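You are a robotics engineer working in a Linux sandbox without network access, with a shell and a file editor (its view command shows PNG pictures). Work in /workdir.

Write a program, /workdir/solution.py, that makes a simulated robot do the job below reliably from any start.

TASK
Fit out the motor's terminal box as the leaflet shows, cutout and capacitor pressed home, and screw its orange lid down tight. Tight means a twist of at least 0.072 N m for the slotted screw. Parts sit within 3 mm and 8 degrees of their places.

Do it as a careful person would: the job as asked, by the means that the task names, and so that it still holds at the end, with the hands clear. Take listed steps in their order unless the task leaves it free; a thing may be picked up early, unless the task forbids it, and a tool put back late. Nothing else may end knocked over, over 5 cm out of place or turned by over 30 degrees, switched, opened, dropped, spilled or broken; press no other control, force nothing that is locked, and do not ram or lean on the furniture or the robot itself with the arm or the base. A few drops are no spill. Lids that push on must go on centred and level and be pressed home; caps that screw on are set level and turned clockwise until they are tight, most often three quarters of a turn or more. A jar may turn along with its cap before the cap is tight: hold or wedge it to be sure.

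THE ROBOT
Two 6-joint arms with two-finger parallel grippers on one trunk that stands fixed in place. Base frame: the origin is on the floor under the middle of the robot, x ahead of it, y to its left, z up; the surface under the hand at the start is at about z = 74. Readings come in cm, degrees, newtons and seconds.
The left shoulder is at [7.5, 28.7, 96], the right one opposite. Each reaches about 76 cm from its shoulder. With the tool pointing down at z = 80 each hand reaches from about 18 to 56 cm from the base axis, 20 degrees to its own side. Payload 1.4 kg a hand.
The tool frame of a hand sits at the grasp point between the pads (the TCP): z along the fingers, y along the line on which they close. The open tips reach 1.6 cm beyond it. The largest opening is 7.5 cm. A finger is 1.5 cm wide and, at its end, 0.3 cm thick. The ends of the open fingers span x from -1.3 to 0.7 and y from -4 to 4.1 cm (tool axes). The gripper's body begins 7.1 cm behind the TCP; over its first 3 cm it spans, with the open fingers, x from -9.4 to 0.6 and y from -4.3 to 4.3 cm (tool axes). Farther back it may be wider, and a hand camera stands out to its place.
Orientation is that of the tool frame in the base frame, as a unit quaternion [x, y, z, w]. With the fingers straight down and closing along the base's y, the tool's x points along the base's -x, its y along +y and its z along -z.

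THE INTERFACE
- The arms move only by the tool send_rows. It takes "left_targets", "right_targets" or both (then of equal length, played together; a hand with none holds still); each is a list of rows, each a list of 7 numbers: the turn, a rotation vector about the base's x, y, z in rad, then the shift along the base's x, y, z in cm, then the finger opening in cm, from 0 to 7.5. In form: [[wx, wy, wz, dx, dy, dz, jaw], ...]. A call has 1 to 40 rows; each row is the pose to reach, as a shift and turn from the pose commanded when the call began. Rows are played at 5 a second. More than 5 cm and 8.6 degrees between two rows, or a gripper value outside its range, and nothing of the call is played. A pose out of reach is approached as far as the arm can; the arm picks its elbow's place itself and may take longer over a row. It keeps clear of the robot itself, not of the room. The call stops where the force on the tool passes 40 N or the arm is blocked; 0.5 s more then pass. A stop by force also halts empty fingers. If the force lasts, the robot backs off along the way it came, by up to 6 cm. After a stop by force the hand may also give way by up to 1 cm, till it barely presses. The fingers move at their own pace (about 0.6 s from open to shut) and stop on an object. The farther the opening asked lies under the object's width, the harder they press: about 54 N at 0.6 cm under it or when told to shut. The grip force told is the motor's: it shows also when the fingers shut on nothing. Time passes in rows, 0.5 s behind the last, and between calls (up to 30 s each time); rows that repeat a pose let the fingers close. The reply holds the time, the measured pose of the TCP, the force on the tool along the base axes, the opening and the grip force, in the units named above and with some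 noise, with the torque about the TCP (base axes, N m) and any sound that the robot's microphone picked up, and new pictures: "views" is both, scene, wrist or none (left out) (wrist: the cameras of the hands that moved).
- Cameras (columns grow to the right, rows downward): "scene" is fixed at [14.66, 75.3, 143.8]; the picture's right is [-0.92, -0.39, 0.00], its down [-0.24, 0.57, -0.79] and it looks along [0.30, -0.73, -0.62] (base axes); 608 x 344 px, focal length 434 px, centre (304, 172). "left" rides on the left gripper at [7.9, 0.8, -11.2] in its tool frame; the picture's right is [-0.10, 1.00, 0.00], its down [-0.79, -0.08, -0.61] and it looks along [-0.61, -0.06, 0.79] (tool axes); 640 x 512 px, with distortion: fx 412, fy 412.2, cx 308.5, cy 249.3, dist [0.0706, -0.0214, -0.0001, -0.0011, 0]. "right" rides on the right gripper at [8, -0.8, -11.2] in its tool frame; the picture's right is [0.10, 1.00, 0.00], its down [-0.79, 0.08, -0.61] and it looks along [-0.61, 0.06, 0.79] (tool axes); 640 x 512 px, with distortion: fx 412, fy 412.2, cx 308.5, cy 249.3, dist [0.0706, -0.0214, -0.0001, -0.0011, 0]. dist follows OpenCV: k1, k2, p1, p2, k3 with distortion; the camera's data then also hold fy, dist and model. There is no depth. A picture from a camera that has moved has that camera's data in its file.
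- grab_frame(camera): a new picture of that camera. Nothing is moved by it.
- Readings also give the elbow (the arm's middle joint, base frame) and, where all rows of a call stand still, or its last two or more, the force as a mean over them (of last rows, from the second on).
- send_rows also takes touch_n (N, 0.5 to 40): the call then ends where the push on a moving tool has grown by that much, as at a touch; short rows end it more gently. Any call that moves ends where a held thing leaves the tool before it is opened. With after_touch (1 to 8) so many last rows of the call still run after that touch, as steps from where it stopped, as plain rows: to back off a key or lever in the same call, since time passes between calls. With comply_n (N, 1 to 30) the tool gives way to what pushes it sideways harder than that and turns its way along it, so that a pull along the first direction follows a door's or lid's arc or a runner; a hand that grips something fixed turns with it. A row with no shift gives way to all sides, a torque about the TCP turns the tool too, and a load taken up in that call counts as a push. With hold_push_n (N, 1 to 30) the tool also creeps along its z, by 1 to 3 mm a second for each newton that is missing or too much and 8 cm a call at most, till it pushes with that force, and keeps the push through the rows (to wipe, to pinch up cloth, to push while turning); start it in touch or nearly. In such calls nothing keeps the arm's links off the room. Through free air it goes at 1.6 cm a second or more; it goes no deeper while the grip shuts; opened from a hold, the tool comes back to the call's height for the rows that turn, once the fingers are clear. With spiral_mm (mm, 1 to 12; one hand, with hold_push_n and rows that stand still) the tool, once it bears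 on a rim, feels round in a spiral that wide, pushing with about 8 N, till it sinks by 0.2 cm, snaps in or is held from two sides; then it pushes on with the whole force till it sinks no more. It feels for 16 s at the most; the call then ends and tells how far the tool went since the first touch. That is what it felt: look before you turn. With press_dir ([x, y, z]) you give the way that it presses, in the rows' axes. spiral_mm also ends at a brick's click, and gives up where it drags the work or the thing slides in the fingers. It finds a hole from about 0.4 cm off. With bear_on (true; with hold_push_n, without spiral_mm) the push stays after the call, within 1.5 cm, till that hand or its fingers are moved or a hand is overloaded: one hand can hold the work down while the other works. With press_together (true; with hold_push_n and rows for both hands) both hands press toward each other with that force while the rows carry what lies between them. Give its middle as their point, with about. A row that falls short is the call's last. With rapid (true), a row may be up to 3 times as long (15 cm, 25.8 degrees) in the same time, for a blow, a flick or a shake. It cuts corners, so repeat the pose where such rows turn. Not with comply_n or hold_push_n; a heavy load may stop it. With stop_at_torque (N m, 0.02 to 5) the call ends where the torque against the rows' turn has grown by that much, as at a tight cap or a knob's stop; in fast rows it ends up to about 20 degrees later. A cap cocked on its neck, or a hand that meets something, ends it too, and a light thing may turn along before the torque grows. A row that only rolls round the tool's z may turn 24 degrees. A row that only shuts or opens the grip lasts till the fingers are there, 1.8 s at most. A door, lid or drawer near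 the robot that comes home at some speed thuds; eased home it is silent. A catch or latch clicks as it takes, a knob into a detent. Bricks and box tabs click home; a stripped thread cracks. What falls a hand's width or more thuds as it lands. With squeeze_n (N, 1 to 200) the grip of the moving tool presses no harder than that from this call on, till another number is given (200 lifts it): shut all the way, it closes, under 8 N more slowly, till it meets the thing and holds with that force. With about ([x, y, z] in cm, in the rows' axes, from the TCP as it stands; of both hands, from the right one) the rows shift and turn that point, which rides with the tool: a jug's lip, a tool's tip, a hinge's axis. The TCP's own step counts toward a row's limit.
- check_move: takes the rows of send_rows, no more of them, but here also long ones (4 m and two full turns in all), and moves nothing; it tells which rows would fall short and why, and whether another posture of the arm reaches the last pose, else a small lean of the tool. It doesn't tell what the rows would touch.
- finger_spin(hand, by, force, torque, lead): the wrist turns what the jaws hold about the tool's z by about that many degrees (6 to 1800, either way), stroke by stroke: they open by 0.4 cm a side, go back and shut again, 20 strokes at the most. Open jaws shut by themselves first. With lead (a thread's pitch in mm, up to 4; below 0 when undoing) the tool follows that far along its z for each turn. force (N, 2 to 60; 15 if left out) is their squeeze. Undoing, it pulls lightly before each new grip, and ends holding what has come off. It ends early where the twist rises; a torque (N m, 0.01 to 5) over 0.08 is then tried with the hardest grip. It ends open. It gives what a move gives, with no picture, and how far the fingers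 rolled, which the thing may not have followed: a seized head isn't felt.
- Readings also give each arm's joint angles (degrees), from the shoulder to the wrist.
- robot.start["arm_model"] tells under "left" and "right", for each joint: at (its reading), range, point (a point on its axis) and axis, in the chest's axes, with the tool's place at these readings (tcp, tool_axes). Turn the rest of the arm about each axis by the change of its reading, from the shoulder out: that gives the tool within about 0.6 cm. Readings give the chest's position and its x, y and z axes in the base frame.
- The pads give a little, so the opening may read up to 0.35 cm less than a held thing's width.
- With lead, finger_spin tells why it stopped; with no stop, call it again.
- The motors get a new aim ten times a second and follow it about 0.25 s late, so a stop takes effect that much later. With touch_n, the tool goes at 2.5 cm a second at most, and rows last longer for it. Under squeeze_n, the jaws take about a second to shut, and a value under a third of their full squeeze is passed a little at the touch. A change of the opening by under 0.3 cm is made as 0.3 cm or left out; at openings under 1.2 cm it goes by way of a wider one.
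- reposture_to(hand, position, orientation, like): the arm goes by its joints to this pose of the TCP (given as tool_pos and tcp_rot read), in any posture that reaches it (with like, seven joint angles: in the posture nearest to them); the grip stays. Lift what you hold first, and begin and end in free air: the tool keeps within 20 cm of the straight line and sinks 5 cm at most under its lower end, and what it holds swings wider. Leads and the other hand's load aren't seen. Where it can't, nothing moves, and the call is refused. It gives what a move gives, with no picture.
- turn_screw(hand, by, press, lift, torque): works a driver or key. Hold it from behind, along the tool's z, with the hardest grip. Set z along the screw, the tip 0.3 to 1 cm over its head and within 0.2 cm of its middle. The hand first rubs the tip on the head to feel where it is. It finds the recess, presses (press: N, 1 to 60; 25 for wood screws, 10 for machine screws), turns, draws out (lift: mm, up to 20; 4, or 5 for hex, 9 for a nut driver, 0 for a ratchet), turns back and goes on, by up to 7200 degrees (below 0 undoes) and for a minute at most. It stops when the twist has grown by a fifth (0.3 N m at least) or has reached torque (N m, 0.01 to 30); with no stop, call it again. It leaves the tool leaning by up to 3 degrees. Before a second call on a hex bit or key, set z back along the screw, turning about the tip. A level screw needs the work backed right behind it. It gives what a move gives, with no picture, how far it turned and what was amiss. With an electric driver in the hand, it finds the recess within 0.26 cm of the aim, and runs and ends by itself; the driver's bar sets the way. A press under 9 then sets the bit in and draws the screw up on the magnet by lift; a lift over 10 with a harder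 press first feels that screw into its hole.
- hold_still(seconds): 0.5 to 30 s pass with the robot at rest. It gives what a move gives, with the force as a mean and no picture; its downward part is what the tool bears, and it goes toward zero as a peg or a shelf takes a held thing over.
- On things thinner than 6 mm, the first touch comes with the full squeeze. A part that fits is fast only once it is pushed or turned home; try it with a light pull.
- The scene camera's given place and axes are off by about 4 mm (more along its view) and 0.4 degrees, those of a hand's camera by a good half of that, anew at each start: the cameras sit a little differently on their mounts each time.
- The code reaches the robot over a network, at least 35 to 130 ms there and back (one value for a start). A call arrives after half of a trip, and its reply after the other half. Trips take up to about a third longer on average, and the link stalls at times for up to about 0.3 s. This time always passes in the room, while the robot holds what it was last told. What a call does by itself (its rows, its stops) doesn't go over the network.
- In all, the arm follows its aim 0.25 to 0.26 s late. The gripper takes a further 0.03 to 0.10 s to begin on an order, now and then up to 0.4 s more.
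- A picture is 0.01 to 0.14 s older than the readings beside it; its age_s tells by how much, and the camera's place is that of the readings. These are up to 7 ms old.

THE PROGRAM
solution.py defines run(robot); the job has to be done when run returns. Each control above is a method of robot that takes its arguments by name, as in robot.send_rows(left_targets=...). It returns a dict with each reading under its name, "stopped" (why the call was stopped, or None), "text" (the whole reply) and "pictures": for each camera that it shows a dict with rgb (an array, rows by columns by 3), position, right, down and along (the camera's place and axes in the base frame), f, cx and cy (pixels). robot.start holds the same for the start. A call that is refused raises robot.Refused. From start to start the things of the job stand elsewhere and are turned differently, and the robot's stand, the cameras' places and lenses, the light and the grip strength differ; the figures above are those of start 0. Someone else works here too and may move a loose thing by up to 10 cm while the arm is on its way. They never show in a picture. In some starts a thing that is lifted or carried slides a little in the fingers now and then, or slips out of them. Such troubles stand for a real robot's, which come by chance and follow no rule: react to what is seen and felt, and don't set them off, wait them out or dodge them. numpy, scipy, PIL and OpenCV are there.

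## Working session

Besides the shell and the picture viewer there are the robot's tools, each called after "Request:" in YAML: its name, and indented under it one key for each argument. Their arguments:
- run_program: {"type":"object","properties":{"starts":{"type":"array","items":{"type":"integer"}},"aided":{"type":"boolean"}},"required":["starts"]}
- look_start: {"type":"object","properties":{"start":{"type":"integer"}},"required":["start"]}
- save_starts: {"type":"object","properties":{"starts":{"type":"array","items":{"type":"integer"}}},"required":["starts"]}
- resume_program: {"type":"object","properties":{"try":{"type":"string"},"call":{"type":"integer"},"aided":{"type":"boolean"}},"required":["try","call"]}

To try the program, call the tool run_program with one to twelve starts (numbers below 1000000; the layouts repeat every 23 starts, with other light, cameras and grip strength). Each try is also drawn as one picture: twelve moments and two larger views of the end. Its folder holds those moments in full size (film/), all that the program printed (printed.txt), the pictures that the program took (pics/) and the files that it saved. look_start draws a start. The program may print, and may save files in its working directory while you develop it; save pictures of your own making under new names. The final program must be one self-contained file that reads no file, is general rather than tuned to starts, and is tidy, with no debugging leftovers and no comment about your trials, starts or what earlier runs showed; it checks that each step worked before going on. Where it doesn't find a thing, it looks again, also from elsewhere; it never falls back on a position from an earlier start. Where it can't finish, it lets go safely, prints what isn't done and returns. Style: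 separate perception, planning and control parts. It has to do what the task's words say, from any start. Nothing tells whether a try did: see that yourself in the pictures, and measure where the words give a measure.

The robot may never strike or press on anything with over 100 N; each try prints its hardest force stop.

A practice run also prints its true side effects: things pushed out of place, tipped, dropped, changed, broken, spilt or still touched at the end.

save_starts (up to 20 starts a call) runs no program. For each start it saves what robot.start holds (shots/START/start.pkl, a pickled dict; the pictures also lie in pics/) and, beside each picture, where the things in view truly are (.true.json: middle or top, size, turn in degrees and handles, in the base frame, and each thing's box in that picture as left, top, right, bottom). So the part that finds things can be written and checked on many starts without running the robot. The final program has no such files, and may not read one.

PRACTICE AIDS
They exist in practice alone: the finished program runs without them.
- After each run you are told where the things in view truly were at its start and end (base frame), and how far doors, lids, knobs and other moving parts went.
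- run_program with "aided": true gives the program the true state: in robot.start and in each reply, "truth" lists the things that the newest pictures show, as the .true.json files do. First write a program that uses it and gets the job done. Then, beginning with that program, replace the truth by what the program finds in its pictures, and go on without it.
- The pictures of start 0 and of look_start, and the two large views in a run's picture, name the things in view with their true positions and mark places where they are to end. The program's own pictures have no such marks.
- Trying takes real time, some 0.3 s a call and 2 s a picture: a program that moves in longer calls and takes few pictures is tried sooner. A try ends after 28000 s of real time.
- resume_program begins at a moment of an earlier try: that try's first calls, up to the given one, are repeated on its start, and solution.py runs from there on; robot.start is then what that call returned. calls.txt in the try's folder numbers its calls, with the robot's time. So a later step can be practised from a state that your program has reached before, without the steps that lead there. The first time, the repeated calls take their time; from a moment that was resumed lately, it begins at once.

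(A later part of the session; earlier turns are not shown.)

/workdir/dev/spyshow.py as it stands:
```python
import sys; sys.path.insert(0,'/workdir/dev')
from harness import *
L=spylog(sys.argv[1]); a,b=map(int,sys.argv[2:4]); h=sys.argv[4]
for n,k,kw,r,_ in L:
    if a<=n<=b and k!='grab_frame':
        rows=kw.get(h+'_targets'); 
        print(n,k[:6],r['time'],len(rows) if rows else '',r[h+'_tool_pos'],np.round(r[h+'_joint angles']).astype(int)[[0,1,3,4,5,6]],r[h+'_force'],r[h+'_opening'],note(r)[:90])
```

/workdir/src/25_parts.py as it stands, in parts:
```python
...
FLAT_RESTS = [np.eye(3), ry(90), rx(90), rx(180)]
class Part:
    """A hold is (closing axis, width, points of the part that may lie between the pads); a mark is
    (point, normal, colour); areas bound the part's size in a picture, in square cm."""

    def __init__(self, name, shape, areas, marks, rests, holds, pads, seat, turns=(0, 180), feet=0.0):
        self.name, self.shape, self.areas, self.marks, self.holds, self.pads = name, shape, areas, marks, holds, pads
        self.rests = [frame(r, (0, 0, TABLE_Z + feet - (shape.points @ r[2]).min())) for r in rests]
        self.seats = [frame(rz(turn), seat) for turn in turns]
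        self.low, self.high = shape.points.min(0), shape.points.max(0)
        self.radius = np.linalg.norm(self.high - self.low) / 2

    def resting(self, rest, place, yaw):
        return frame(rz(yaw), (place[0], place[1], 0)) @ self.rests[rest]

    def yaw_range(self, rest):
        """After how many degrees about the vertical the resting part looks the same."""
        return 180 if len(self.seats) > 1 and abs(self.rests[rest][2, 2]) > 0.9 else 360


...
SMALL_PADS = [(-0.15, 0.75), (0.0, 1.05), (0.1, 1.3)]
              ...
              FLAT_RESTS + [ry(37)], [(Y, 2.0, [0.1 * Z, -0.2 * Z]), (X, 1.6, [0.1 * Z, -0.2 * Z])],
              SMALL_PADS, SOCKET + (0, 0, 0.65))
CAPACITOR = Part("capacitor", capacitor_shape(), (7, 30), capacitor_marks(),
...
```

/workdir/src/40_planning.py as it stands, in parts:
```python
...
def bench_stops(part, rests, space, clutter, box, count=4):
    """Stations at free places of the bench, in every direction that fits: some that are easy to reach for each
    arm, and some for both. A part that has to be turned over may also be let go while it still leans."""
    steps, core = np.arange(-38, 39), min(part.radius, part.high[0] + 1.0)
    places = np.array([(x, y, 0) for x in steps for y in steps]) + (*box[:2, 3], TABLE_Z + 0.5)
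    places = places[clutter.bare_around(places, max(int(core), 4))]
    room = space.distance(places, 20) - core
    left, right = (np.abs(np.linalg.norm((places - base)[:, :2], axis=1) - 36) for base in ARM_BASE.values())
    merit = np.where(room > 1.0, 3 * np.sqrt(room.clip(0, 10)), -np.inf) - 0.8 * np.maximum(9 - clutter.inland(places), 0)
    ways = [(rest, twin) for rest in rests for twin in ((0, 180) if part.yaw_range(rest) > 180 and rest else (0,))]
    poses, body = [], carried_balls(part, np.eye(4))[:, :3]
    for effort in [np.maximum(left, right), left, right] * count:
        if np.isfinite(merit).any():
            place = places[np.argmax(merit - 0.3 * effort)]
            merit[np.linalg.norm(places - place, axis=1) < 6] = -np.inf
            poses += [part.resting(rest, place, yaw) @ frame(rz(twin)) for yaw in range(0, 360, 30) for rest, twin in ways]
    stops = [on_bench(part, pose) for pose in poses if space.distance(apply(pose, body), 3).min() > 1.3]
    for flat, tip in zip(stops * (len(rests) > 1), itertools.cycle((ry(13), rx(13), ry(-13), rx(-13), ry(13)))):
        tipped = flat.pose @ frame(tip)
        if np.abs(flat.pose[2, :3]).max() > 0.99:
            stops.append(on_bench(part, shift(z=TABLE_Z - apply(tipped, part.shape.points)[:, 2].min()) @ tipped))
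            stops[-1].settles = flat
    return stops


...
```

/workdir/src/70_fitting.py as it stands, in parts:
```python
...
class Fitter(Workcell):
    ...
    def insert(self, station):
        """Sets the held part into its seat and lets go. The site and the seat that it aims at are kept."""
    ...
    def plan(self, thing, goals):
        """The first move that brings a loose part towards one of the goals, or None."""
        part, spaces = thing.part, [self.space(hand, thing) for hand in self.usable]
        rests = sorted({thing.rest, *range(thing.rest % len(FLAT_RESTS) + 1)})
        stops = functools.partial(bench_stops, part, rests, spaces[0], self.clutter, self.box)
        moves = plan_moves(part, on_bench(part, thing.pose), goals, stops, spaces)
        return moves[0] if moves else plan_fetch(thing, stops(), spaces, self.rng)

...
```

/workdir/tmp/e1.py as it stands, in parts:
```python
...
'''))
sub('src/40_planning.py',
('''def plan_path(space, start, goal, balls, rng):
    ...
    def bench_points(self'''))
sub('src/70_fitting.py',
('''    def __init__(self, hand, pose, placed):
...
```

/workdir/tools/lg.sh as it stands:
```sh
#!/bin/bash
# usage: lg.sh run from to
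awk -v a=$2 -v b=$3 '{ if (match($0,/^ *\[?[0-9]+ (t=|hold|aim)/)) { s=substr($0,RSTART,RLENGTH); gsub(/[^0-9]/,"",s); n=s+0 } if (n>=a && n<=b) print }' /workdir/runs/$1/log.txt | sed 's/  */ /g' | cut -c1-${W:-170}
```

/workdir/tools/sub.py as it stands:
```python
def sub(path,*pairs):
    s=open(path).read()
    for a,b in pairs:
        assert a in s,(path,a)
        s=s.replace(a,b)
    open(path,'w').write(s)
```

Request:
run_program:
  starts: [77,100,80,69,75,82,91,71,74,87,88,83]
  aided: true

```text
start 77: the program ran to its end; ended at 673 s after 251 calls; force stops 0; side effects: none; picture: runs/070_start77/film.png
truly, at the start (base frame, cm): terminal block middle [31.6, -6.8, 74.7], turned -145.0 degrees; cable grommet middle [60.0, 1.8, 74.9], turned 178.0 degrees; hooded box lid middle [61.6, -16.5, 75.7], turned -84.0 degrees; thermal cutout middle [50.6, -12.0, 74.9], turned -173.0 degrees; run capacitor middle [40.2, 28.7, 75.5], turned 174.0 degrees; slotted screw middle [35.5, -17.5, 74.3], turned 179.0 degrees; slotted screw middle [34.4, 7.3, 74.3], turned 72.0 degrees; slotted screw middle [36.1, -11.1, 74.4], turned 18.0 degrees; slotted screw middle [50.4, -19.6, 74.3], turned -171.0 degrees; yellow wound pole middle [40.1, -47.0, 76.8], turned 0.0 degrees; blue wound pole middle [40.1, -40.0, 76.8], turned 0.0 degrees; red wound pole middle [40.1, -54.0, 76.8], turned 0.0 degrees; open pump motor middle [50.5, 4.1, 81.3], turned -90.0 degrees; yellow wound pole middle [47.1, -47.0, 76.8], turned 0.0 degrees; blue wound pole middle [47.1, -40.0, 76.8], turned 0.0 degrees; red wound pole middle [47.1, -54.0, 76.8], turned 0.0 degrees
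truly, at the end (base frame, cm): terminal block middle [47.5, 7.2, 87.1], turned -91.0 degrees; hooded box lid middle [61.6, -16.5, 75.7], turned -84.0 degrees; thermal cutout middle [47.5, 2.3, 87.5], turned 90.0 degrees; run capacitor middle [51.3, 5.0, 88.2], turned -90.0 degrees; slotted screw middle [35.5, -17.5, 74.3], turned 179.0 degrees; slotted screw middle [36.1, -11.1, 74.4], turned 18.0 degrees; yellow wound pole middle [40.1, -47.0, 76.8], turned 0.0 degrees; red wound pole middle [40.1, -54.0, 76.8], turned 0.0 degrees; blue wound pole middle [40.1, -40.0, 76.8], turned 0.0 degrees; yellow wound pole middle [47.1, -47.0, 76.8], turned 0.0 degrees; red wound pole middle [47.1, -54.0, 76.8], turned 0.0 degrees; blue wound pole middle [47.1, -40.0, 76.8], turned 0.0 degrees; cross screwdriver middle [57.7, -40.5, 84.8], turned -107.0 degrees
0:134 1:202 2:267 3:382 FAIL fit the grommet: the grommet lies where it cannot be gripped cpu 296
3 ['214:the fingers did not close on the grommet as ', '229:the fingers did not close on the grommet as ', '247:the grommet lies where it cannot be gripped']

start 100: the program ran to its end; ended at 803 s after 280 calls; force stops 0; side effects: none; picture: runs/070_start100/film.png
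truly, at the start (base frame, cm): terminal block middle [31.6, -6.8, 74.7], turned -145.0 degrees; cable grommet middle [60.0, 1.8, 74.9], turned 178.0 degrees; hooded box lid middle [61.6, -16.5, 75.7], turned -84.0 degrees; thermal cutout middle [50.6, -12.0, 74.9], turned -173.0 degrees; run capacitor middle [40.2, 28.7, 75.5], turned 174.0 degrees; slotted screw middle [35.5, -17.5, 74.3], turned 179.0 degrees; slotted screw middle [34.4, 7.3, 74.3], turned 72.0 degrees; slotted screw middle [36.1, -11.1, 74.4], turned 18.0 degrees; slotted screw middle [50.4, -19.6, 74.3], turned -171.0 degrees; open pump motor middle [50.5, 4.1, 81.3], turned -90.0 degrees; blue wound pole middle [40.1, -40.0, 76.8], turned 0.0 degrees; blue wound pole middle [47.1, -40.0, 76.8], turned 0.0 degrees; cross screwdriver middle [57.7, -40.5, 84.8], turned -107.0 degrees; flat screwdriver middle [60.0, 28.2, 85.3], turned -86.0 degrees
truly, at the end (base frame, cm): terminal block middle [47.6, 7.2, 87.1], turned -90.0 degrees; cable grommet middle [59.5, 3.7, 74.9], turned -146.0 degrees; hooded box lid middle [61.6, -16.5, 75.7], turned -84.0 degrees; thermal cutout middle [47.5, 2.3, 87.5], turned 90.0 degrees; run capacitor middle [51.3, 5.0, 88.2], turned -90.0 degrees; slotted screw middle [35.5, -17.5, 74.3], turned 179.0 degrees; slotted screw middle [36.1, -11.1, 74.4], turned 18.0 degrees; slotted screw middle [50.4, -19.6, 74.3], turned -171.0 degrees; yellow wound pole middle [40.1, -47.0, 76.8], turned 0.0 degrees; red wound pole middle [40.1, -54.0, 76.8], turned 0.0 degrees; yellow wound pole middle [47.1, -47.0, 76.8], turned 0.0 degrees; red wound pole middle [47.1, -54.0, 76.8], turned 0.0 degrees; blue wound pole middle [47.1, -40.0, 76.8], turned 0.0 degrees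; cross screwdriver middle [57.7, -40.5, 84.8], turned -107.0 degrees
0:135 1:194 2:291 3:416 FAIL fit the grommet: the grommet lies where it cannot be gripped cpu 402
4 ['152:the capacitor is no longer where it was', '238:the fingers did not close on the grommet as ', '261:the fingers did not close on the grommet as ', '276:the grommet lies where it cannot be gripped']

start 80: the program ran to its end; ended at 2228 s after 1124 calls; force stops 0; side effects: none; picture: runs/070_start80/film.png
truly, at the start (base frame, cm): terminal block middle [29.9, -23.6, 74.7], turned -5.0 degrees; cable grommet middle [17.5, -27.0, 74.9], turned -173.0 degrees; hooded box lid middle [32.4, -48.5, 75.7], turned 57.0 degrees; thermal cutout middle [53.6, 0.1, 74.9], turned -57.0 degrees; run capacitor middle [54.2, -8.4, 75.5], turned 170.0 degrees; slotted screw middle [48.3, -41.5, 74.4], turned -111.0 degrees; slotted screw middle [34.7, -10.8, 74.3], turned 75.0 degrees; open pump motor middle [42.1, -29.3, 81.3], turned -135.0 degrees; cross screwdriver middle [15.7, -65.9, 84.8], turned -152.0 degrees; leaflet middle [57.2, -54.4, 87.3], turned -127.0 degrees; blue wound pole middle [8.6, -58.1, 76.8], turned -45.0 degrees; blue wound pole middle [3.6, -53.1, 76.8], turned -45.0 degrees; flat screwdriver middle [65.9, -18.9, 85.3], turned -131.0 degrees
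truly, at the end (base frame, cm): terminal block middle [42.2, -25.1, 87.1], turned -133.0 degrees; cable grommet middle [38.6, -33.3, 87.6], turned -134.0 degrees; hooded box lid middle [53.0, -37.3, 75.7], turned 52.0 degrees; thermal cutout middle [38.9, -28.7, 87.5], turned -134.0 degrees; run capacitor middle [43.5, -29.4, 88.2], turned -134.0 degrees; cross screwdriver middle [15.7, -65.9, 84.8], turned -152.0 degrees; blue wound pole middle [8.6, -58.1, 76.8], turned -45.0 degrees; blue wound pole middle [3.6, -53.1, 76.8], turned -45.0 degrees; yellow wound pole middle [3.6, -63.0, 76.8], turned -45.0 degrees; yellow wound pole middle [-1.3, -58.1, 76.8], turned -45.0 degrees; open pump motor middle [42.3, -29.5, 81.3], turned -133.0 degrees; red wound pole middle [-1.3, -68.0, 76.8], turned -45.0 degrees; insulating disc middle [8.8, -72.5, 74.9], turned -135.0 degrees; red wound pole middle [-6.3, -63.0, 76.8], turned -45.0 degrees; leaflet middle [57.4, -54.7, 87.3], turned -128.0 degrees
0:140 1:239 2:315 3:371 4:498 5:557 6:628 7:771 FAIL set screw 3: no screw was found FAIL set screw 4: no screw was found FAIL tighten the screw in hole 1: the box does not look as expected FAIL tighten the screw in hole 4: there is no screw in this hole FAIL tighten the screw in hole 2: there is no screw in this hole FAIL tighten the screw in hole 3: a screw's head cannot be gripped cpu 385
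13 ['460:the screw is not in its place', '648:no screw was found', '841:no screw was found', "875:a screw's head cannot be gripped", "916:a screw's head cannot be gripped", "951:a screw's head cannot be gripped", '955:the box does not look as expected', '965:there is no screw in this hole']

start 69: the program ran to its end; ended at 2701 s after 1096 calls; force stops 0; side effects: tb cutout is still touched; picture: runs/070_start69/film.png
truly, at the start (base frame, cm): terminal block middle [41.1, 12.1, 74.7], turned 88.0 degrees; cable grommet middle [29.9, 19.4, 74.9], turned -162.0 degrees; hooded box lid middle [60.3, -17.2, 75.7], turned 174.0 degrees; thermal cutout middle [40.2, 34.3, 74.8], turned -170.0 degrees; run capacitor middle [31.5, 6.4, 75.5], turned 4.0 degrees; slotted screw middle [30.9, 28.5, 74.4], turned 167.0 degrees; slotted screw middle [38.1, -1.2, 74.4], turned -68.0 degrees; slotted screw middle [32.9, -10.1, 74.3], turned 148.0 degrees; slotted screw middle [37.0, -14.5, 74.3], turned 166.0 degrees; open pump motor middle [50.5, 9.1, 81.3], turned -90.0 degrees; flat screwdriver middle [60.0, 33.2, 85.3], turned -86.0 degrees; blue wound pole middle [40.1, -35.0, 76.8], turned 0.0 degrees; blue wound pole middle [47.1, -35.0, 76.8], turned 0.0 degrees; yellow wound pole middle [40.1, -42.0, 76.8], turned 0.0 degrees; cross screwdriver middle [57.7, -35.5, 84.8], turned -107.0 degrees
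truly, at the end (base frame, cm): cable grommet middle [29.9, 19.4, 74.9], turned -162.0 degrees; thermal cutout middle [38.9, 20.4, 74.8], turned 180.0 degrees; run capacitor middle [31.5, 6.4, 75.5], turned 4.0 degrees; slotted screw middle [30.9, 28.5, 74.4], turned 167.0 degrees; open pump motor middle [50.5, 9.1, 81.3], turned -90.0 degrees; flat screwdriver middle [60.0, 33.2, 85.3], turned -86.0 degrees
Traceback (most recent call last):
  File "/workdir/src/50_control.py", line 90, in send
    self.play(rows[first : first + 20], [self.jaw] * len(rows[first : first + 20]), **options)
    ~~~~~~~~~^^^^^^^^^^^^^^^^^^^^^^^^^^^^^^^^^^^^^^^^^^^^^^^^^^^^^^^^^^^^^^^^^^^^^^^^^^^^^^^^^
  File "/workdir/src/50_control.py", line 58, in play
    self.take(self.robot.send_rows(**{self.name + "_targets": rows.tolist()}, **options))
              ~~~~~~~~~~~~~~~~~~~~^^^^^^^^^^^^^^^^^^^^^^^^^^^^^^^^^^^^^^^^^^^^^^^^^^^^^^
  File "/workdir/dev/harness.py", line 11, in call
    if s.t>Spy.cap: raise TimeoutError(f'cap at {s.t}')
                    ^^^^^^^^^^^^^^^^^^^^^^^^^^^^^^^^^^^
TimeoutError: cap at 2700.9

0:139 1:308 cpu 1040
8 ['101:the terminal block is no longer where it was', '263:the thermal cutout does not get any nearer t', '390:the thermal cutout does not get any nearer t', '517:the thermal cutout does not get any nearer t', '644:the thermal cutout does not get any nearer t', '773:the thermal cutout does not get any nearer t', '904:the thermal cutout does not get any nearer t', '1039:the thermal cutout does not get any nearer t']

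start 75: the program ran to its end; ended at 1824 s after 814 calls; force stops 0; side effects: none; picture: runs/070_start75/film.png
truly, at the start (base frame, cm): terminal block middle [38.4, -10.6, 74.7], turned -107.0 degrees; cable grommet middle [33.3, 11.4, 74.9], turned -93.0 degrees; hooded box lid middle [54.1, -24.9, 75.7], turned -178.0 degrees; thermal cutout middle [55.4, 27.9, 74.9], turned -138.0 degrees; run capacitor middle [44.4, 15.1, 75.5], turned -148.0 degrees; slotted screw middle [36.4, -24.4, 74.4], turned -72.0 degrees; slotted screw middle [39.7, 1.9, 74.3], turned 167.0 degrees; open pump motor middle [50.5, -5.9, 81.3], turned -90.0 degrees; blue wound pole middle [40.1, -50.0, 76.8], turned 0.0 degrees; flat screwdriver middle [60.0, 18.2, 85.3], turned -86.0 degrees; blue wound pole middle [47.1, -50.0, 76.8], turned 0.0 degrees; cross screwdriver middle [57.7, -50.5, 84.8], turned -107.0 degrees; yellow wound pole middle [47.1, -57.0, 76.8], turned 0.0 degrees
truly, at the end (base frame, cm): hooded box lid middle [50.5, -5.0, 89.9], turned -90.0 degrees; slotted screw middle [46.2, 0.5, 88.8], turned -69.0 degrees; slotted screw middle [54.8, 0.5, 88.9], turned -103.0 degrees; slotted screw middle [46.2, -10.5, 88.8], turned -76.0 degrees; blue wound pole middle [40.1, -50.0, 76.8], turned 0.0 degrees; yellow wound pole middle [40.1, -57.0, 76.8], turned 0.0 degrees; red wound pole middle [40.1, -64.0, 76.8], turned 0.0 degrees; blue wound pole middle [47.1, -50.0, 76.8], turned 0.0 degrees; yellow wound pole middle [47.1, -57.0, 76.8], turned 0.0 degrees; cross screwdriver middle [57.7, -50.5, 84.8], turned -107.0 degrees; red wound pole middle [47.1, -64.0, 76.8], turned 0.0 degrees
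0:142 1:234 2:297 3:368 4:405 5:468 6:559 7:679 8:823 9:1424 10:1546 11:1626 12:1741 13:1813 cpu 291
2 ['574:the fingers do not get around the screw', '613:the screw is no longer where it was']

start 82: the program ran to its end; ended at 1468 s after 658 calls; force stops 0; side effects: none; picture: runs/070_start82/film.png
truly, at the start (base frame, cm): terminal block middle [60.3, 14.0, 74.7], turned -160.0 degrees; cable grommet middle [30.5, 30.4, 74.9], turned 29.0 degrees; hooded box lid middle [54.1, -28.2, 75.7], turned 4.0 degrees; thermal cutout middle [40.6, 1.2, 74.9], turned -88.0 degrees; run capacitor middle [50.4, 22.9, 75.5], turned -164.0 degrees; slotted screw middle [61.9, -18.5, 74.4], turned -46.0 degrees; slotted screw middle [36.7, -17.9, 74.3], turned 152.0 degrees; slotted screw middle [35.7, 4.5, 74.4], turned -69.0 degrees; slotted screw middle [35.4, -2.0, 74.3], turned -178.0 degrees; open pump motor middle [50.5, -0.9, 81.3], turned -90.0 degrees; flat screwdriver middle [60.0, 23.2, 85.3], turned -86.0 degrees; blue wound pole middle [40.1, -45.0, 76.8], turned 0.0 degrees; blue wound pole middle [47.1, -45.0, 76.8], turned 0.0 degrees; cross screwdriver middle [57.7, -45.5, 84.8], turned -107.0 degrees
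truly, at the end (base frame, cm): hooded box lid middle [50.5, 0.0, 89.9], turned 90.0 degrees; slotted screw middle [46.2, 5.5, 88.8], turned -132.0 degrees; slotted screw middle [46.2, -5.5, 88.8], turned -32.0 degrees; slotted screw middle [54.8, -5.5, 88.9], turned 78.0 degrees; blue wound pole middle [40.1, -45.0, 76.8], turned 0.0 degrees; yellow wound pole middle [40.1, -52.0, 76.8], turned 0.0 degrees; red wound pole middle [40.1, -59.0, 76.8], turned 0.0 degrees; blue wound pole middle [47.1, -45.0, 76.8], turned 0.0 degrees; yellow wound pole middle [47.1, -52.0, 76.8], turned 0.0 degrees; red wound pole middle [47.1, -59.0, 76.8], turned 0.0 degrees; cross screwdriver middle [57.7, -45.5, 84.8], turned -107.0 degrees
0:131 1:250 2:325 3:425 4:475 5:549 6:630 7:767 8:922 9:1047 10:1167 11:1243 12:1364 13:1460 cpu 278
0 []

start 91: the program ran to its end; ended at 2702 s after 1244 calls; force stops 0; side effects: none; picture: runs/070_start91/film.png
truly, at the start (base frame, cm): terminal block middle [43.9, -11.1, 74.7], turned -20.0 degrees; cable grommet middle [53.3, -11.6, 74.9], turned 101.0 degrees; hooded box lid middle [28.4, -50.5, 75.7], turned 144.0 degrees; thermal cutout middle [36.7, -26.1, 74.9], turned -82.0 degrees; run capacitor middle [59.0, -4.7, 75.5], turned -169.0 degrees; slotted screw middle [38.2, -58.8, 74.4], turned 141.0 degrees; slotted screw middle [24.7, -27.0, 74.3], turned 79.0 degrees; slotted screw middle [28.6, -38.2, 74.3], turned -151.0 degrees; open pump motor middle [42.1, -36.3, 81.3], turned -135.0 degrees; flat screwdriver middle [65.9, -26.0, 85.3], turned -131.0 degrees
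truly, at the end (base frame, cm): terminal block middle [42.2, -32.0, 87.1], turned -135.0 degrees; cable grommet middle [53.3, -11.6, 74.9], turned 101.0 degrees; hooded box lid middle [28.4, -50.5, 75.7], turned 144.0 degrees; thermal cutout middle [42.0, -16.5, 74.8], turned -150.0 degrees; run capacitor middle [59.0, -4.7, 75.5], turned -169.0 degrees; open pump motor middle [42.1, -36.3, 81.3], turned -135.0 degrees; flat screwdriver middle [65.9, -26.0, 85.3], turned -131.0 degrees; leaflet middle [68.2, -45.1, 87.3], turned -136.0 degrees
Traceback (most recent call last):
  File "/workdir/dev/tracer.py", line 13, in g
    r=f(*a,**k); fn(r,*a,**k); return r
  File "/workdir/src/50_control.py", line 153, in look
    view = View(self.robot.grab_frame(camera=self.name)["pictures"][self.name])
                ~~~~~~~~~~~~~~~~~~~~~^^^^^^^^^^^^^^^^^^
  File "/workdir/dev/harness.py", line 11, in call
    if s.t>Spy.cap: raise TimeoutError(f'cap at {s.t}')
                    ^^^^^^^^^^^^^^^^^^^^^^^^^^^^^^^^^^^
TimeoutError: cap at 2701.9

0:142 1:233 cpu 1175
8 ['232:the thermal cutout does not get any nearer t', '360:the thermal cutout does not get any nearer t', '491:the thermal cutout does not get any nearer t', '626:the thermal cutout does not get any nearer t', '761:the thermal cutout does not get any nearer t', '888:the thermal cutout does not get any nearer t', '1013:the thermal cutout does not get any nearer t', '1137:the thermal cutout does not get any nearer t']

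start 71: the program ran to its end; ended at 1662 s after 740 calls; force stops 0; side effects: none; picture: runs/070_start71/film.png
truly, at the start (base frame, cm): terminal block middle [21.0, 62.3, 74.7], turned 24.0 degrees; cable grommet middle [11.7, 60.5, 74.9], turned 143.0 degrees; hooded box lid middle [52.4, 33.7, 75.7], turned 117.0 degrees; run capacitor middle [5.4, 62.4, 75.5], turned -120.0 degrees; slotted screw middle [27.1, 24.7, 74.4], turned -153.0 degrees; open pump motor middle [29.3, 49.2, 81.3], turned -45.0 degrees; flat screwdriver middle [18.9, 72.9, 85.3], turned -41.0 degrees; red wound pole middle [63.0, 0.8, 76.8], turned 45.0 degrees; yellow wound pole middle [58.1, 5.8, 76.8], turned 45.0 degrees; leaflet middle [51.3, 69.9, 87.3], turned -34.0 degrees; blue wound pole middle [53.1, 10.7, 76.8], turned 45.0 degrees
truly, at the end (base frame, cm): cable grommet middle [33.0, 45.5, 87.6], turned 135.0 degrees; hooded box lid middle [28.6, 49.9, 89.9], turned 135.0 degrees; slotted screw middle [29.5, 43.0, 88.9], turned 132.0 degrees; slotted screw middle [35.5, 49.0, 88.9], turned 109.0 degrees; slotted screw middle [21.7, 50.7, 88.9], turned -13.0 degrees; slotted screw middle [27.8, 56.8, 88.9], turned 150.0 degrees; open pump motor middle [29.2, 49.2, 81.3], turned -45.0 degrees; flat screwdriver middle [18.9, 72.9, 85.3], turned -41.0 degrees
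0:153 1:322 2:373 3:434 4:481 5:540 6:674 7:839 8:1031 9:1220 10:1331 11:1439 12:1550 13:1657 cpu 339
2 ['72:the terminal block is no longer where it was', '344:stopped in row 1 (left hand): the held thing']

start 74: the program ran to its end; ended at 1322 s after 632 calls; force stops 0; side effects: none; picture: runs/070_start74/film.png
truly, at the start (base frame, cm): terminal block middle [35.5, -17.3, 74.7], turned -159.0 degrees; cable grommet middle [49.0, -6.3, 74.9], turned -123.0 degrees; hooded box lid middle [45.7, -57.1, 75.7], turned 133.0 degrees; thermal cutout middle [56.8, -13.1, 74.9], turned -96.0 degrees; run capacitor middle [65.8, -21.7, 75.5], turned -45.0 degrees; slotted screw middle [26.5, -22.7, 74.3], turned -160.0 degrees; slotted screw middle [52.9, -7.5, 74.4], turned -166.0 degrees; slotted screw middle [39.8, -22.7, 74.4], turned 125.0 degrees; slotted screw middle [39.1, -12.9, 74.4], turned -115.0 degrees; open pump motor middle [49.2, -29.3, 81.3], turned -135.0 degrees; blue wound pole middle [10.7, -53.1, 76.8], turned -45.0 degrees; cross screwdriver middle [22.7, -65.9, 84.8], turned -152.0 degrees; blue wound pole middle [15.7, -58.1, 76.8], turned -45.0 degrees; yellow wound pole middle [10.7, -63.0, 76.8], turned -45.0 degrees
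truly, at the end (base frame, cm): terminal block middle [49.3, -24.9, 87.2], turned 45.0 degrees; hooded box lid middle [49.8, -28.6, 89.9], turned -135.0 degrees; slotted screw middle [56.7, -27.8, 88.9], turned 127.0 degrees; slotted screw middle [50.7, -21.7, 88.9], turned -142.0 degrees; slotted screw middle [42.9, -29.5, 88.8], turned -107.0 degrees; cross screwdriver middle [22.7, -65.9, 84.8], turned -152.0 degrees; blue wound pole middle [10.7, -53.1, 76.8], turned -45.0 degrees; insulating disc middle [15.9, -72.5, 74.9], turned -135.0 degrees; open pump motor middle [49.2, -29.3, 81.3], turned -135.0 degrees
0:144 1:228 2:291 3:400 4:446 5:509 6:641 7:814 8:889 9:953 10:1064 11:1128 12:1212 13:1315 cpu 243
1 ['354:the fingers did not close on the screw as th']

start 87: the program ran to its end; ended at 1630 s after 736 calls; force stops 0; side effects: none; picture: runs/070_start87/film.png
truly, at the start (base frame, cm): terminal block middle [57.9, 21.3, 74.7], turned -31.0 degrees; cable grommet middle [35.1, 32.0, 74.9], turned -118.0 degrees; hooded box lid middle [50.8, -0.2, 75.7], turned 178.0 degrees; thermal cutout middle [33.2, 42.8, 74.9], turned 54.0 degrees; run capacitor middle [40.8, 55.2, 75.5], turned -69.0 degrees; slotted screw middle [26.8, 9.2, 74.3], turned -85.0 degrees; slotted screw middle [32.6, 3.8, 74.4], turned 27.0 degrees; slotted screw middle [23.3, 4.0, 74.3], turned 101.0 degrees; yellow wound pole middle [42.1, -27.0, 76.8], turned 0.0 degrees; red wound pole middle [42.1, -34.0, 76.8], turned 0.0 degrees; yellow wound pole middle [35.1, -27.0, 76.8], turned 0.0 degrees; red wound pole middle [35.1, -34.0, 76.8], turned 0.0 degrees; blue wound pole middle [42.1, -20.0, 76.8], turned 0.0 degrees; blue wound pole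 middle [35.1, -20.0, 76.8], turned 0.0 degrees; cross screwdriver middle [52.7, -20.5, 84.8], turned -107.0 degrees; insulating disc middle [52.5, -30.0, 74.9], turned -90.0 degrees
truly, at the end (base frame, cm): cable grommet middle [45.5, 18.8, 87.6], turned -90.0 degrees; hooded box lid middle [45.5, 25.0, 89.9], turned 90.0 degrees; slotted screw middle [49.9, 30.5, 88.9], turned -13.0 degrees; slotted screw middle [49.8, 19.5, 88.9], turned 129.0 degrees; red wound pole middle [35.1, -34.0, 76.8], turned 0.0 degrees; slot wedge middle [34.5, -65.0, 77.1], turned 0.0 degrees; flat screwdriver middle [55.0, 48.2, 85.3], turned -86.0 degrees; yellow wound pole middle [35.1, -27.0, 76.8], turned 0.0 degrees; red wound pole middle [42.1, -34.0, 76.8], turned 0.0 degrees; slot wedge middle [39.5, -65.0, 77.1], turned 0.0 degrees; open pump motor middle [45.5, 24.1, 81.3], turned -90.0 degrees; yellow wound pole middle [42.1, -27.0, 76.8], turned 0.0 degrees; blue wound pole middle [35.1, -20.0, 76.8], turned 0.0 degrees
0:149 1:342 2:394 3:460 4:531 5:664 6:797 7:920 8:1050 9:1168 10:1283 11:1388 12:1504 13:1619 cpu 304
2 ['74:the terminal block is no longer where it was', '107:the terminal block is not in the fingers as ']

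start 88: the program ran to its end; ended at 462 s after 275 calls; force stops 0; side effects: none; picture: runs/070_start88/film.png
truly, at the start (base frame, cm): terminal block middle [35.1, 8.3, 74.7], turned -117.0 degrees; cable grommet middle [44.3, -4.2, 74.9], turned 113.0 degrees; hooded box lid middle [65.3, -17.5, 75.7], turned 114.0 degrees; thermal cutout middle [46.1, 40.3, 74.9], turned -82.0 degrees; run capacitor middle [52.9, 31.8, 75.5], turned 31.0 degrees; slotted screw middle [39.8, -4.4, 74.3], turned 109.0 degrees; slotted screw middle [38.4, -9.7, 74.3], turned -114.0 degrees; slotted screw middle [44.1, 13.1, 74.3], turned 154.0 degrees; blue wound pole middle [45.1, -40.0, 76.8], turned 0.0 degrees; open pump motor middle [55.5, 4.1, 81.3], turned -90.0 degrees; blue wound pole middle [52.1, -40.0, 76.8], turned 0.0 degrees; yellow wound pole middle [45.1, -47.0, 76.8], turned 0.0 degrees; cross screwdriver middle [62.7, -40.5, 84.8], turned -107.0 degrees
truly, at the end (base frame, cm): terminal block middle [52.5, 7.2, 87.1], turned -90.0 degrees; cable grommet middle [44.3, -4.2, 74.9], turned 113.0 degrees; hooded box lid middle [65.3, -17.5, 75.7], turned 114.0 degrees; thermal cutout middle [52.5, 2.3, 87.5], turned -90.0 degrees; run capacitor middle [56.3, 5.0, 88.2], turned -90.0 degrees; slotted screw middle [50.4, -28.2, 74.3], turned -160.0 degrees; yellow wound pole middle [45.1, -47.0, 76.8], turned 0.0 degrees; red wound pole middle [45.1, -54.0, 76.8], turned 0.0 degrees; blue wound pole middle [45.1, -40.0, 76.8], turned 0.0 degrees; yellow wound pole middle [52.1, -47.0, 76.8], turned 0.0 degrees; red wound pole middle [52.1, -54.0, 76.8], turned 0.0 degrees; blue wound pole middle [52.1, -40.0, 76.8], turned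 0.0 degrees
0:142 1:204 2:297 FAIL fit the capacitor: the capacitor has not snapped home cpu 68
8 ['193:stopped in row 3 (left hand): the arm was bl', '195:the capacitor has not snapped home', '218:stopped in row 3 (left hand): the arm was bl', '220:the capacitor has not snapped home', '242:stopped in row 3 (left hand): the arm was bl', '244:the capacitor has not snapped home', '269:stopped in row 3 (left hand): the arm was bl', '271:the capacitor has not snapped home']

start 83: the program ran to its end; ended at 1413 s after 636 calls; force stops 0; side effects: none; picture: runs/070_start83/film.png
truly, at the start (base frame, cm): terminal block middle [39.1, -17.1, 74.7], turned -164.0 degrees; cable grommet middle [49.1, -1.3, 74.9], turned 93.0 degrees; hooded box lid middle [32.3, -64.1, 75.7], turned 88.0 degrees; thermal cutout middle [32.2, -11.6, 74.9], turned -178.0 degrees; run capacitor middle [58.9, -9.7, 75.5], turned -83.0 degrees; slotted screw middle [44.0, -11.1, 74.4], turned 70.0 degrees; slotted screw middle [47.1, -42.2, 74.4], turned 73.0 degrees; slotted screw middle [33.1, -24.1, 74.4], turned -21.0 degrees; slotted screw middle [30.4, -21.4, 74.3], turned 102.0 degrees; open pump motor middle [42.1, -29.3, 81.3], turned -135.0 degrees; cross screwdriver middle [15.7, -65.9, 84.8], turned -152.0 degrees; blue wound pole middle [8.6, -58.1, 76.8], turned -45.0 degrees; leaflet middle [65.8, -49.8, 87.3], turned -117.0 degrees; flat screwdriver middle [65.9, -18.9, 85.3], turned -131.0 degrees
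truly, at the end (base frame, cm): terminal block middle [42.2, -24.9, 87.1], turned 45.0 degrees; hooded box lid middle [42.8, -28.6, 89.9], turned -135.0 degrees; thermal cutout middle [38.8, -28.4, 87.5], turned -136.0 degrees; slotted screw middle [43.6, -21.7, 88.9], turned 40.0 degrees; cross screwdriver middle [15.7, -65.9, 84.8], turned -152.0 degrees; blue wound pole middle [8.6, -58.1, 76.8], turned -45.0 degrees; blue wound pole middle [3.6, -53.1, 76.8], turned -45.0 degrees; yellow wound pole middle [3.6, -63.0, 76.8], turned -45.0 degrees; yellow wound pole middle [-1.3, -58.1, 76.8], turned -45.0 degrees; open pump motor middle [42.2, -29.3, 81.3], turned -135.0 degrees; red wound pole middle [-1.3, -68.0, 76.8], turned -45.0 degrees; insulating disc middle [8.8, -72.5, 74.9], turned -135.0 degrees; red wound pole middle [-6.3, -63.0, 76.8], turned -45.0 degrees
0:145 1:272 2:332 3:448 4:496 5:568 6:703 7:836 8:905 9:969 10:1104 11:1206 12:1299 13:1405 cpu 279
0 []
```

```bash
cd /workdir; for r in 69 91; do echo == $r; grep -E "PLAN|LOST|picked|put down|grip change|TROUBLE" runs/070_start$r/log.txt | sed 's/  */ /g' | cut -c1-190 | sed -n 3,34p; done
```

```text
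== 69
 grip change [ 0. -0. -0.] [ 0.19 -0. 0.28] goal
[93 t=225] put down [34.93 -5.38]
[96 t=232] PLAN terminal block [34.73 -5.28] rest 0 score 1.00 left final lean -5 cost 5.3 true ([34.9, -5.7, 74.7], 0, 120.0)
[101 t=251] TROUBLE the terminal block is no longer where it was
[107 t=261] LOST terminal block [34.73 -5.28] ([33.6, -0.2, 74.7], 0, 120.0)
[111 t=268] PLAN terminal block [33.61 -0.27] rest 0 score 0.96 left final lean -5 cost 5.3 true ([33.6, -0.2, 74.7], 0, 120.0)
picked terminal block left w3.8 lean -5/-5 cost 5.3 [ 0.1 -0. 1.3] [0.17 0. 1.43] 3.7
 grip change [ 0. -1. 0.] [0.07 0. 0.13] goal
[142 t=313] PLAN thermal cutout [39.79 34.04] rest 1 score 0.80 left stop [38.56 22.01] lean -35 cost 13.5 true ([40.2, 34.3, 74.8], 90, -170.0)
picked thermal cutout left w2.0 lean -35/42 cost 13.5 [ 0.02 -0. 1.36] [0.08 0.02 1.36] 1.91
 grip change [-0. 0. 0.] [0.06 0.02 0.01] goal
[158 t=344] put down [38.57 22.18]
[160 t=345] PLAN thermal cutout [38.45 20.59] rest 1 score 1.00 right stop [ 35.56 -23.99] lean -40 cost 18.2 true ([38.8, 20.9, 74.8], 90, 178.0)
picked thermal cutout right w2.0 lean -40/37 cost 18.2 [ 0.02 -0. 1.36] [ 0.44 -0. 1.37] 1.89
 grip change [-0. -0. 0.] [ 0.42 -0. 0.01] goal
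[180 t=409] put down [ 35.52 -24.04]
[182 t=412] PLAN thermal cutout [ 36.37 -25.8 ] rest 1 score 1.00 right stop [34.56 -5.99] lean 20 cost 18.7 true ([36.4, -25.7, 74.8], 90, -150.0)
picked thermal cutout right w2.0 lean 20/7 cost 18.7 [ 0.01 -0. 1.27] [ 0.02 -0. 1.46] 1.89
 grip change [-0. 0. 0.] [ 0.01 -0. 0.19] goal
[198 t=465] put down [34.57 -5.94]
[200 t=467] PLAN thermal cutout [34.7 -6.11] rest 1 score 1.00 left stop [38.56 22.01] lean -35 cost 13.5 true ([35.0, -6.3, 74.8], 90, 60.0)
picked thermal cutout left w2.0 lean -35/42 cost 13.5 [ 0.02 -0. 1.36] [0.09 0.02 1.48] 1.91
 grip change [-0. 0. -0.] [0.07 0.02 0.12] goal
[221 t=519] put down [38.49 22.1 ]
[223 t=521] PLAN thermal cutout [38.55 20.22] rest 1 score 1.00 right stop [ 35.56 -23.99] lean -40 cost 18.2 true ([38.8, 20.4, 74.8], 90, 179.0)
picked thermal cutout right w2.0 lean -40/37 cost 18.2 [ 0.02 -0. 1.36] [ 0.2 -0.01 1.35] 1.89
 grip change [ 0. 0. -0.] [ 0.18 -0.01 -0.01] goal
[244 t=587] put down [ 35.6 -23.67]
[246 t=590] PLAN thermal cutout [ 36.56 -25.37] rest 1 score 1.00 right stop [34.56 -5.99] lean 20 cost 18.7 true ([36.5, -25.3, 74.8], 90, -150.0)
picked thermal cutout right w2.0 lean 20/7 cost 18.7 [ 0.01 -0. 1.27] [-0.05 0. 1.35] 1.91
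 grip change [-0. 0. 0.] [-0.05 0. 0.08] goal
[263 t=643] put down [34.85 -5.99]
== 91
picked terminal block right w3.8 lean 0/0 cost 5.1 [ 0.1 -0. 1.3] [0.12 0.01 1.46] 3.71
 grip change [-0. -1. 0.] [0.02 0.01 0.16] goal
[112 t=240] PLAN thermal cutout [ 36.43 -25.97] rest 0 score 0.96 right stop [ 40.58 -14.81] lean 25 cost 10.4 true ([36.7, -26.1, 74.9], 0, -82.0)
picked thermal cutout right w1.6 lean 25/25 cost 10.4 [-0.19 -0. 0.84] [-0.33 0. 0.82] 1.5
 grip change [-0. -0. 0.] [-0.14 0. -0.02] goal
[128 t=260] put down [ 40.79 -14.84]
[130 t=262] PLAN thermal cutout [ 42.54 -13.78] rest 1 score 1.00 right stop [ 40.58 -14.81] lean 5 cost 18.1 true ([42.7, -14.2, 74.8], 90, -60.0)
picked thermal cutout right w2.0 lean 5/5 cost 18.1 [ 0.2 -0. 1.31] [ 0.15 -0. 1.38] 1.9
 grip change [-0. -0. 0.] [-0.05 -0. 0.07] goal
[146 t=313] put down [ 40.69 -14.91]
[148 t=315] PLAN thermal cutout [ 40.59 -14.86] rest 1 score 1.00 right stop [ 40.58 -14.81] lean -35 cost 13.3 true ([41.1, -15.3, 74.8], 90, 47.0)
picked thermal cutout right w2.0 lean -35/42 cost 13.3 [ 0.02 -0. 1.36] [ 0.28 -0.02 1.41] 1.9
 grip change [-0. 0. -0.] [ 0.27 -0.02 0.05] goal
[165 t=352] put down [ 40.61 -14.97]
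[169 t=358] LOST thermal cutout [ 40.61 -14.97] ([41.9, -16.7, 74.8], 90, -150.0)
[173 t=364] PLAN thermal cutout [ 41.61 -16.8 ] rest 1 score 1.03 right stop [40.58 -8.81] lean 5 cost 18.1 true ([41.9, -16.7, 74.8], 90, -150.0)
picked thermal cutout right w2.0 lean 5/5 cost 18.1 [ 0. -0. 1.29] [-0.2 -0.02 1.5 ] 1.9
 grip change [-0. 0. 0.] [-0.2 -0.02 0.21] goal
[189 t=412] put down [40.73 -8.96]
[191 t=415] PLAN thermal cutout [40.7 -8.98] rest 1 score 1.00 right stop [ 40.58 -14.81] lean -35 cost 13.3 true ([41.4, -9.0, 74.8], 90, 120.0)
picked thermal cutout right w2.0 lean -35/42 cost 13.3 [ 0.02 -0. 1.36] [ 0.15 -0. 1.42] 1.9
 grip change [-0. -0. 0.] [ 0.13 -0. 0.06] goal
[208 t=454] put down [ 40.57 -14.87]
[212 t=460] LOST thermal cutout [ 40.57 -14.87] ([41.8, -16.7, 74.8], 90, -150.0)
[216 t=465] PLAN thermal cutout [ 41.66 -16.6 ] rest 1 score 1.02 right stop [40.58 -8.81] lean 5 cost 18.1 true ([41.8, -16.7, 74.8], 90, -150.0)
picked thermal cutout right w2.0 lean 5/5 cost 18.1 [ 0. -0. 1.29] [-0.18 -0.02 1.34] 1.9
 grip change [-0. 0. 0.] [-0.18 -0.02 0.05] goal
[232 t=513] put down [40.74 -8.93]
[232 t=513] TROUBLE the thermal cutout does not get any nearer to its place
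[236 t=518] PLAN thermal cutout [40.7 -8.93] rest 1 score 1.00 right stop [ 40.58 -14.81] lean -35 cost 13.3 true ([41.4, -9.0, 74.8], 90, 120.0)
picked thermal cutout right w2.0 lean -35/42 cost 13.3 [ 0.02 -0. 1.36] [ 0.03 -0. 1.24] 1.9
 grip change [-0. -0. 0.] [ 0.01 -0. -0.11] goal
```

```bash
cd /workdir && python - <<'E'
import sys; sys.path.insert(0,'tools')
from sub import sub
sub('src/25_parts.py',
('''    (point, normal, colour); areas bound the part's size in a picture, in square cm."""

    def __init__(self, name, shape, areas, marks, rests, holds, pads, seat, turns=(0, 180), feet=0.0):
        self.name, self.shape, self.areas, self.marks, self.holds, self.pads = name, shape, areas, marks, holds, pads
''','''    (point, normal, colour); areas bound the part's size in a picture, in square cm. For each of its rests,
    the detours list those in which it may be set down to be gripped anew."""

    def __init__(self, name, shape, areas, marks, rests, holds, pads, seat, turns=(0, 180), feet=0.0, detours=None):
        self.name, self.shape, self.areas, self.marks, self.holds, self.pads = name, shape, areas, marks, holds, pads
        self.detours = detours or [range(rest + 1) for rest in range(len(rests))]
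'''),
("              SMALL_PADS, SOCKET + (0, 0, 0.65))","              SMALL_PADS, SOCKET + (0, 0, 0.65), detours=[(0, 4), (1, 4), (0, 2), (1, 3, 4), (4,)])"))
sub('src/70_fitting.py',
("""        rests = sorted({thing.rest, *range(thing.rest % len(FLAT_RESTS) + 1)})
        stops = functools.partial(bench_stops, part, rests, spaces[0], self.clutter, self.box)
""","""        stops = functools.partial(bench_stops, part, part.detours[thing.rest], spaces[0], self.clutter, self.box)
"""))
sub('src/40_planning.py',
("""    for flat, tip in zip(stops * (len(rests) > 1), itertools.cycle((ry(13), rx(13), ry(-13), rx(-13), ry(13)))):
""","""    turned_over = any(0 < rest < len(FLAT_RESTS) for rest in rests)
    for flat, tip in zip(stops * turned_over, itertools.cycle((ry(13), rx(13), ry(-13), rx(-13), ry(13)))):
"""))
E
W=200 tools/lg.sh 070_start88 165 222; cd dev; python spyshow.py 070_start88 183 196 left | cut -c1-200
```

```text
 169 aim [0.01 0. 0.03] off [-0.05 0.58 3. ] site 0.95 part 0.94 [0.3 1. ] (0.7, 0.7, 2.7, 1, 1.0)
 171 aim [0.01 0. 0.03] off [-0.11 0.27 2.16] site 0.89 part 0.96 [0.3 1. ] (0.6, 0.4, 1.8, 1, 0.0)
 173 aim [0.01 0. 0.03] off [-0.37 -0.24 1.99] site 0.94 part 0.98 [0.3 1. ] (0.4, -0.1, 1.6, 1, 0.0)
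 175 aim [0.01 0. 0.03] off [-0.04 -0.1 0.69] site 0.93 part 1.00 [0.31 0.98] (0.7, 0.1, 0.4, 1, 0.0)
[180 t=338] seated [ 0.01 -0.36 0.12 -0.07 0.04 -0.05] [(0.7, 0.1, -0.4, 0, 0.0)]
 bear 4 [0.07 0.23 0.25] [ 1.3 -0.8 4.3]
 bear 7 [0. 0.16 0.15] [0. 0.2 8. ]
 bear 10 [-0.07 0.14 0.07] [ 0.3 0.3 11. ]
 bear 13 [-0.12 0.38 -0.11] [-2.5 1.7 12.6]
 bear 16 [-0.17 0.39 -0.16] [ 0.2 0.1 16.9]
 bear 19 [-0.27 0.3 -0.26] [-0.4 -0.1 17.9]
 [192 t=353.8] stopped in row 3 (left hand): the arm was blocked (hand on something outside); the commanded pose is now the measured one
[193 t=354] TROUBLE stopped in row 3 (left hand): the arm was blocked (hand on something outside); the commanded pose is now the measured one
[195 t=357] pressed False
[195 t=357] TROUBLE the capacitor has not snapped home
Trying again: the capacitor has not snapped home.
[206 t=371] centred
 bear 4 [-0.1 -0.06 0.16] [-5.7 2.5 3.1]
 bear 7 [-0.04 0.08 0.11] [1.1 0.1 8.5]
 bear 10 [-0.08 0.09 0.01] [ 0. -0.9 10.5]
 bear 13 [-0.2 0.11 -0.11] [-0.2 0.2 12.2]
 bear 16 [-0.29 0.12 -0.23] [ 0.2 1. 16.1]
 bear 19 [-0.36 0.15 -0.35] [-1. -0.2 19.1]
 [217 t=386.1] stopped in row 3 (left hand): the arm was blocked (hand on something outside); the commanded pose is now the measured one
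[218 t=387] TROUBLE stopped in row 3 (left hand): the arm was blocked (hand on something outside); the commanded pose is now the measured one
[220 t=389] pressed False
[220 t=389] TROUBLE the capacitor has not snapped home
Trying again: the capacitor has not snapped home.
183 send_r 343.2 2 [55.91, 5.69, 91.33] [ 21  47  59  44  66 -31] [-3.3, 0.6, -0.1] 1.37 
184 send_r 343.9 1 [56.13, 5.93, 91.68] [ 21  47  58  44  66 -31] [-1.3, 0.2, -0.1] 1.37 
185 send_r 345.1 3 [56.31, 6.01, 91.0] [ 21  47  60  42  66 -31] [1.0, -1.4, 1.9] 1.37 
186 send_r 346.3 3 [56.24, 6.11, 90.78] [ 20  47  60  42  66 -31] [1.3, -0.8, 4.3] 1.39 
187 send_r 347.4 3 [56.17, 6.04, 90.68] [ 21  47  60  42  66 -31] [0.0, 0.2, 8.0] 1.39 
188 send_r 348.6 3 [56.11, 6.02, 90.6] [ 21  47  60  42  66 -30] [0.3, 0.3, 11.0] 1.37 
189 send_r 349.8 3 [56.05, 6.26, 90.43] [ 20  47  60  42  66 -30] [-2.5, 1.7, 12.6] 1.37 
190 send_r 350.9 3 [56.0, 6.27, 90.38] [ 20  47  60  42  66 -31] [0.2, 0.1, 16.9] 1.39 
191 send_r 352.1 3 [55.89, 6.18, 90.29] [ 21  47  60  43  66 -30] [-0.4, -0.1, 17.9] 1.39 
192 send_r 353.8 3 [56.49, 5.67, 90.98] [ 20  47  59  41  64 -30] [0.9, -0.5, 1.1] 1.37 stopped in row 3 (left hand): the arm was blocked (hand on something outside); the command
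193 repost 354.5  [56.6, 5.65, 90.97] [ 20  47  60  41  64 -30] [-0.2, 0.2, -1.3] 1.37 
194 send_r 355.3 1 [56.36, 5.83, 90.91] [ 21  47  60  41  65 -31] [1.4, -0.6, 0.5] 1.39 
195 send_r 356.7 4 [56.13, 6.02, 93.6] [ 21  47  53  49  66 -31] [-4.6, 2.1, -1.4] 1.37 
196 send_r 357.4 1 [56.19, 6.2, 93.63] [ 20  47  53  49  66 -31] [-1.1, 0.2, -0.4] 1.37 
```

```bash
cd /workdir && grep -vE "^ *[0-9]+ aim|^  tips|bear| hold " runs/070_start80/log.txt | sed 's/  */ /g' | cut -c1-190 | sed -n '/put the lid on/,$p' | head -70
```

```text
[267 t=498] ===== put the lid on
[269 t=504] PLAN lid [ 32.29 -48.79] rest 0 score 0.93 right final lean 0 cost 4.1 true ([32.4, -48.5, 75.7], 0, 57.0)
 again [-0.02 -0.23 0. 0.27]
picked lid right w5.72 lean 0/0 cost 4.1 [-0.3 -0. 2.4] [-0.41 0.01 2.38] 5.65
 grip change [-0. 0. 0.] [-0.11 0.01 -0.02] goal
 lid off [-5.38 -0.05 3.12]
 lid off [ 5.58 -0.07 2.7 ]
 lid off [-0.02 0.06 0.03]
 on [-0.27 0.16 -0.07 0.02 -0.06 0.03]
[299 t=557] lid_on_box [ 0.03 1. 0.13 -0.12 0.03 0. ] [(-0.0, 0.1, 1.3, 0, -180.0)]
CHECKPOINT s5 call 299 t=557.0
[299 t=557] ===== set screw 1
[301 t=561] PLAN screw [ 33.97 -10.64] rest 0 score 0.79 right final lean -34 cost 9.4 true ([34.7, -10.8, 74.3], 80, 75.0)
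 again [ 0.23 -0.37 0.33 -0.14]
picked screw right w0.88 lean -34/45 cost 9.4 [ 0.03 -0. 1.37] [ 0.09 -0. 1.35] 0.76
 grip change [-0. 0. -0.] [ 0.06 -0. -0.02] goal
[332 t=628] seated [ 0.61 0.55 0.19 -0.02 0.02 -0.01] [(4.2, -5.4, 0.4, 0, 46.0)]
CHECKPOINT s6 call 332 t=628.5
[332 t=628] ===== set screw 2
[334 t=633] PLAN screw [ 48.62 -41.27] rest 0 score 0.78 right stop [41.89 -6.72] lean 5 cost 14.0 true ([48.3, -41.5, 74.4], 79, -111.0)
 again [-0.56 0.26 -0.03 -0.24]
picked screw right w0.88 lean 5/5 cost 14.0 [-0.26 -0. 1.26] [-0.3 0.04 1.13] 0.79
 grip change [-0. 0. -0.] [-0.04 0.04 -0.14] goal
[352 t=685] put down [42.17 -6.9 ]
[354 t=689] PLAN screw [42.14 -6.66] rest 0 score 1.00 right final lean -39 cost 9.3 true ([42.7, -6.7, 74.3], 80, 86.0)
 again [ 0.39 -0.26 0.3 -0.31]
picked screw right w0.88 lean -39/40 cost 9.3 [ 0.04 -0. 1.38] [0.04 0. 1.41] 0.76
 grip change [-0. -0. -0.] [-0.01 0. 0.03] goal
[393 t=771] seated [ 1.03 -0.15 -0.31 0.04 -0.02 -0.07] [(-4.2, -5.4, 0.4, 0, 67.0)]
CHECKPOINT s7 call 393 t=771.0
[393 t=771] ===== set screw 3
 [394 t=777.2] heard: thud, thud
[397 t=782] LOST screw [ 53.95 -32.49] ([51.7, -30.9, 74.3], 80, 169.0)
[400 t=791] PLAN screw [ 17.36 -36.39] rest 0 score 0.65 right stop [41.89 -6.72] lean 34 cost 6.7 ASKEW tilt -1 yaw 12 o 2.5 true ([17.1, -36.5, 74.3], 80, 92.0)
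 again [0.49 0.16 0.05 0.24]
picked screw right w0.88 lean 34/34 cost 6.7 [0.26 0.27 1.46] [ 0.27 -0. 1.46] 0.76
 grip change [0. 0. 0.] [0. 0. 0.] goal
[417 t=845] put down [41.97 -6.53]
[419 t=847] PLAN screw [42.05 -6.66] rest 0 score 1.00 right final lean 39 cost 10.8 true ([42.4, -7.2, 74.3], 80, 171.0)
 again [-0.59 0.5 -0.03 -0.06]
picked screw right w0.88 lean 39/-40 cost 10.8 [ 0.01 -0. 1.38] [-0.29 0.01 1.51] 0.76
 grip change [-0. -0. 0.] [-0.29 0.01 0.14] goal
[451 t=913] seated None [(-2.5, 5.4, -1.9, 80, 145.0)]
[454 t=922] seated None [(-2.5, 5.4, -1.9, 80, 145.0)]
[456 t=925] seated None [(-2.5, 5.4, -1.9, 80, 145.0)]
[458 t=930] seated None [(-2.5, 5.4, -1.9, 80, 145.0)]
[460 t=935] seated None [(-2.5, 5.4, -1.9, 80, 145.0)]
[460 t=935] TROUBLE the screw is not in its place
Trying again: the screw is not in its place.
[467 t=950] stock []
[469 t=953] stock []
[471 t=958] stock []
[475 t=969] stock []
[477 t=974] stock []
[481 t=987] stock []
[519 t=1064] stock []
[555 t=1143] stock []
[592 t=1218] stock [('screw', [38.0, -66.0])]
[600 t=1244] LOST screw [ 37.51 -65.91] []
[602 t=1248] stock []
[605 t=1257] stock []
[607 t=1262] stock []
[643 t=1330] stock [('screw', [35.0, -33.0])]
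[648 t=1343] LOST screw [ 35.34 -33.25] ([46.6, -35.3, 74.3], 80, -47.0)
[648 t=1343] TROUBLE no screw was found
CHECKPOINT s8 call 652 t=1353.0
[652 t=1353] ===== set screw 4
[654 t=1356] stock []
[657 t=1363] stock []
[660 t=1370] stock []
```

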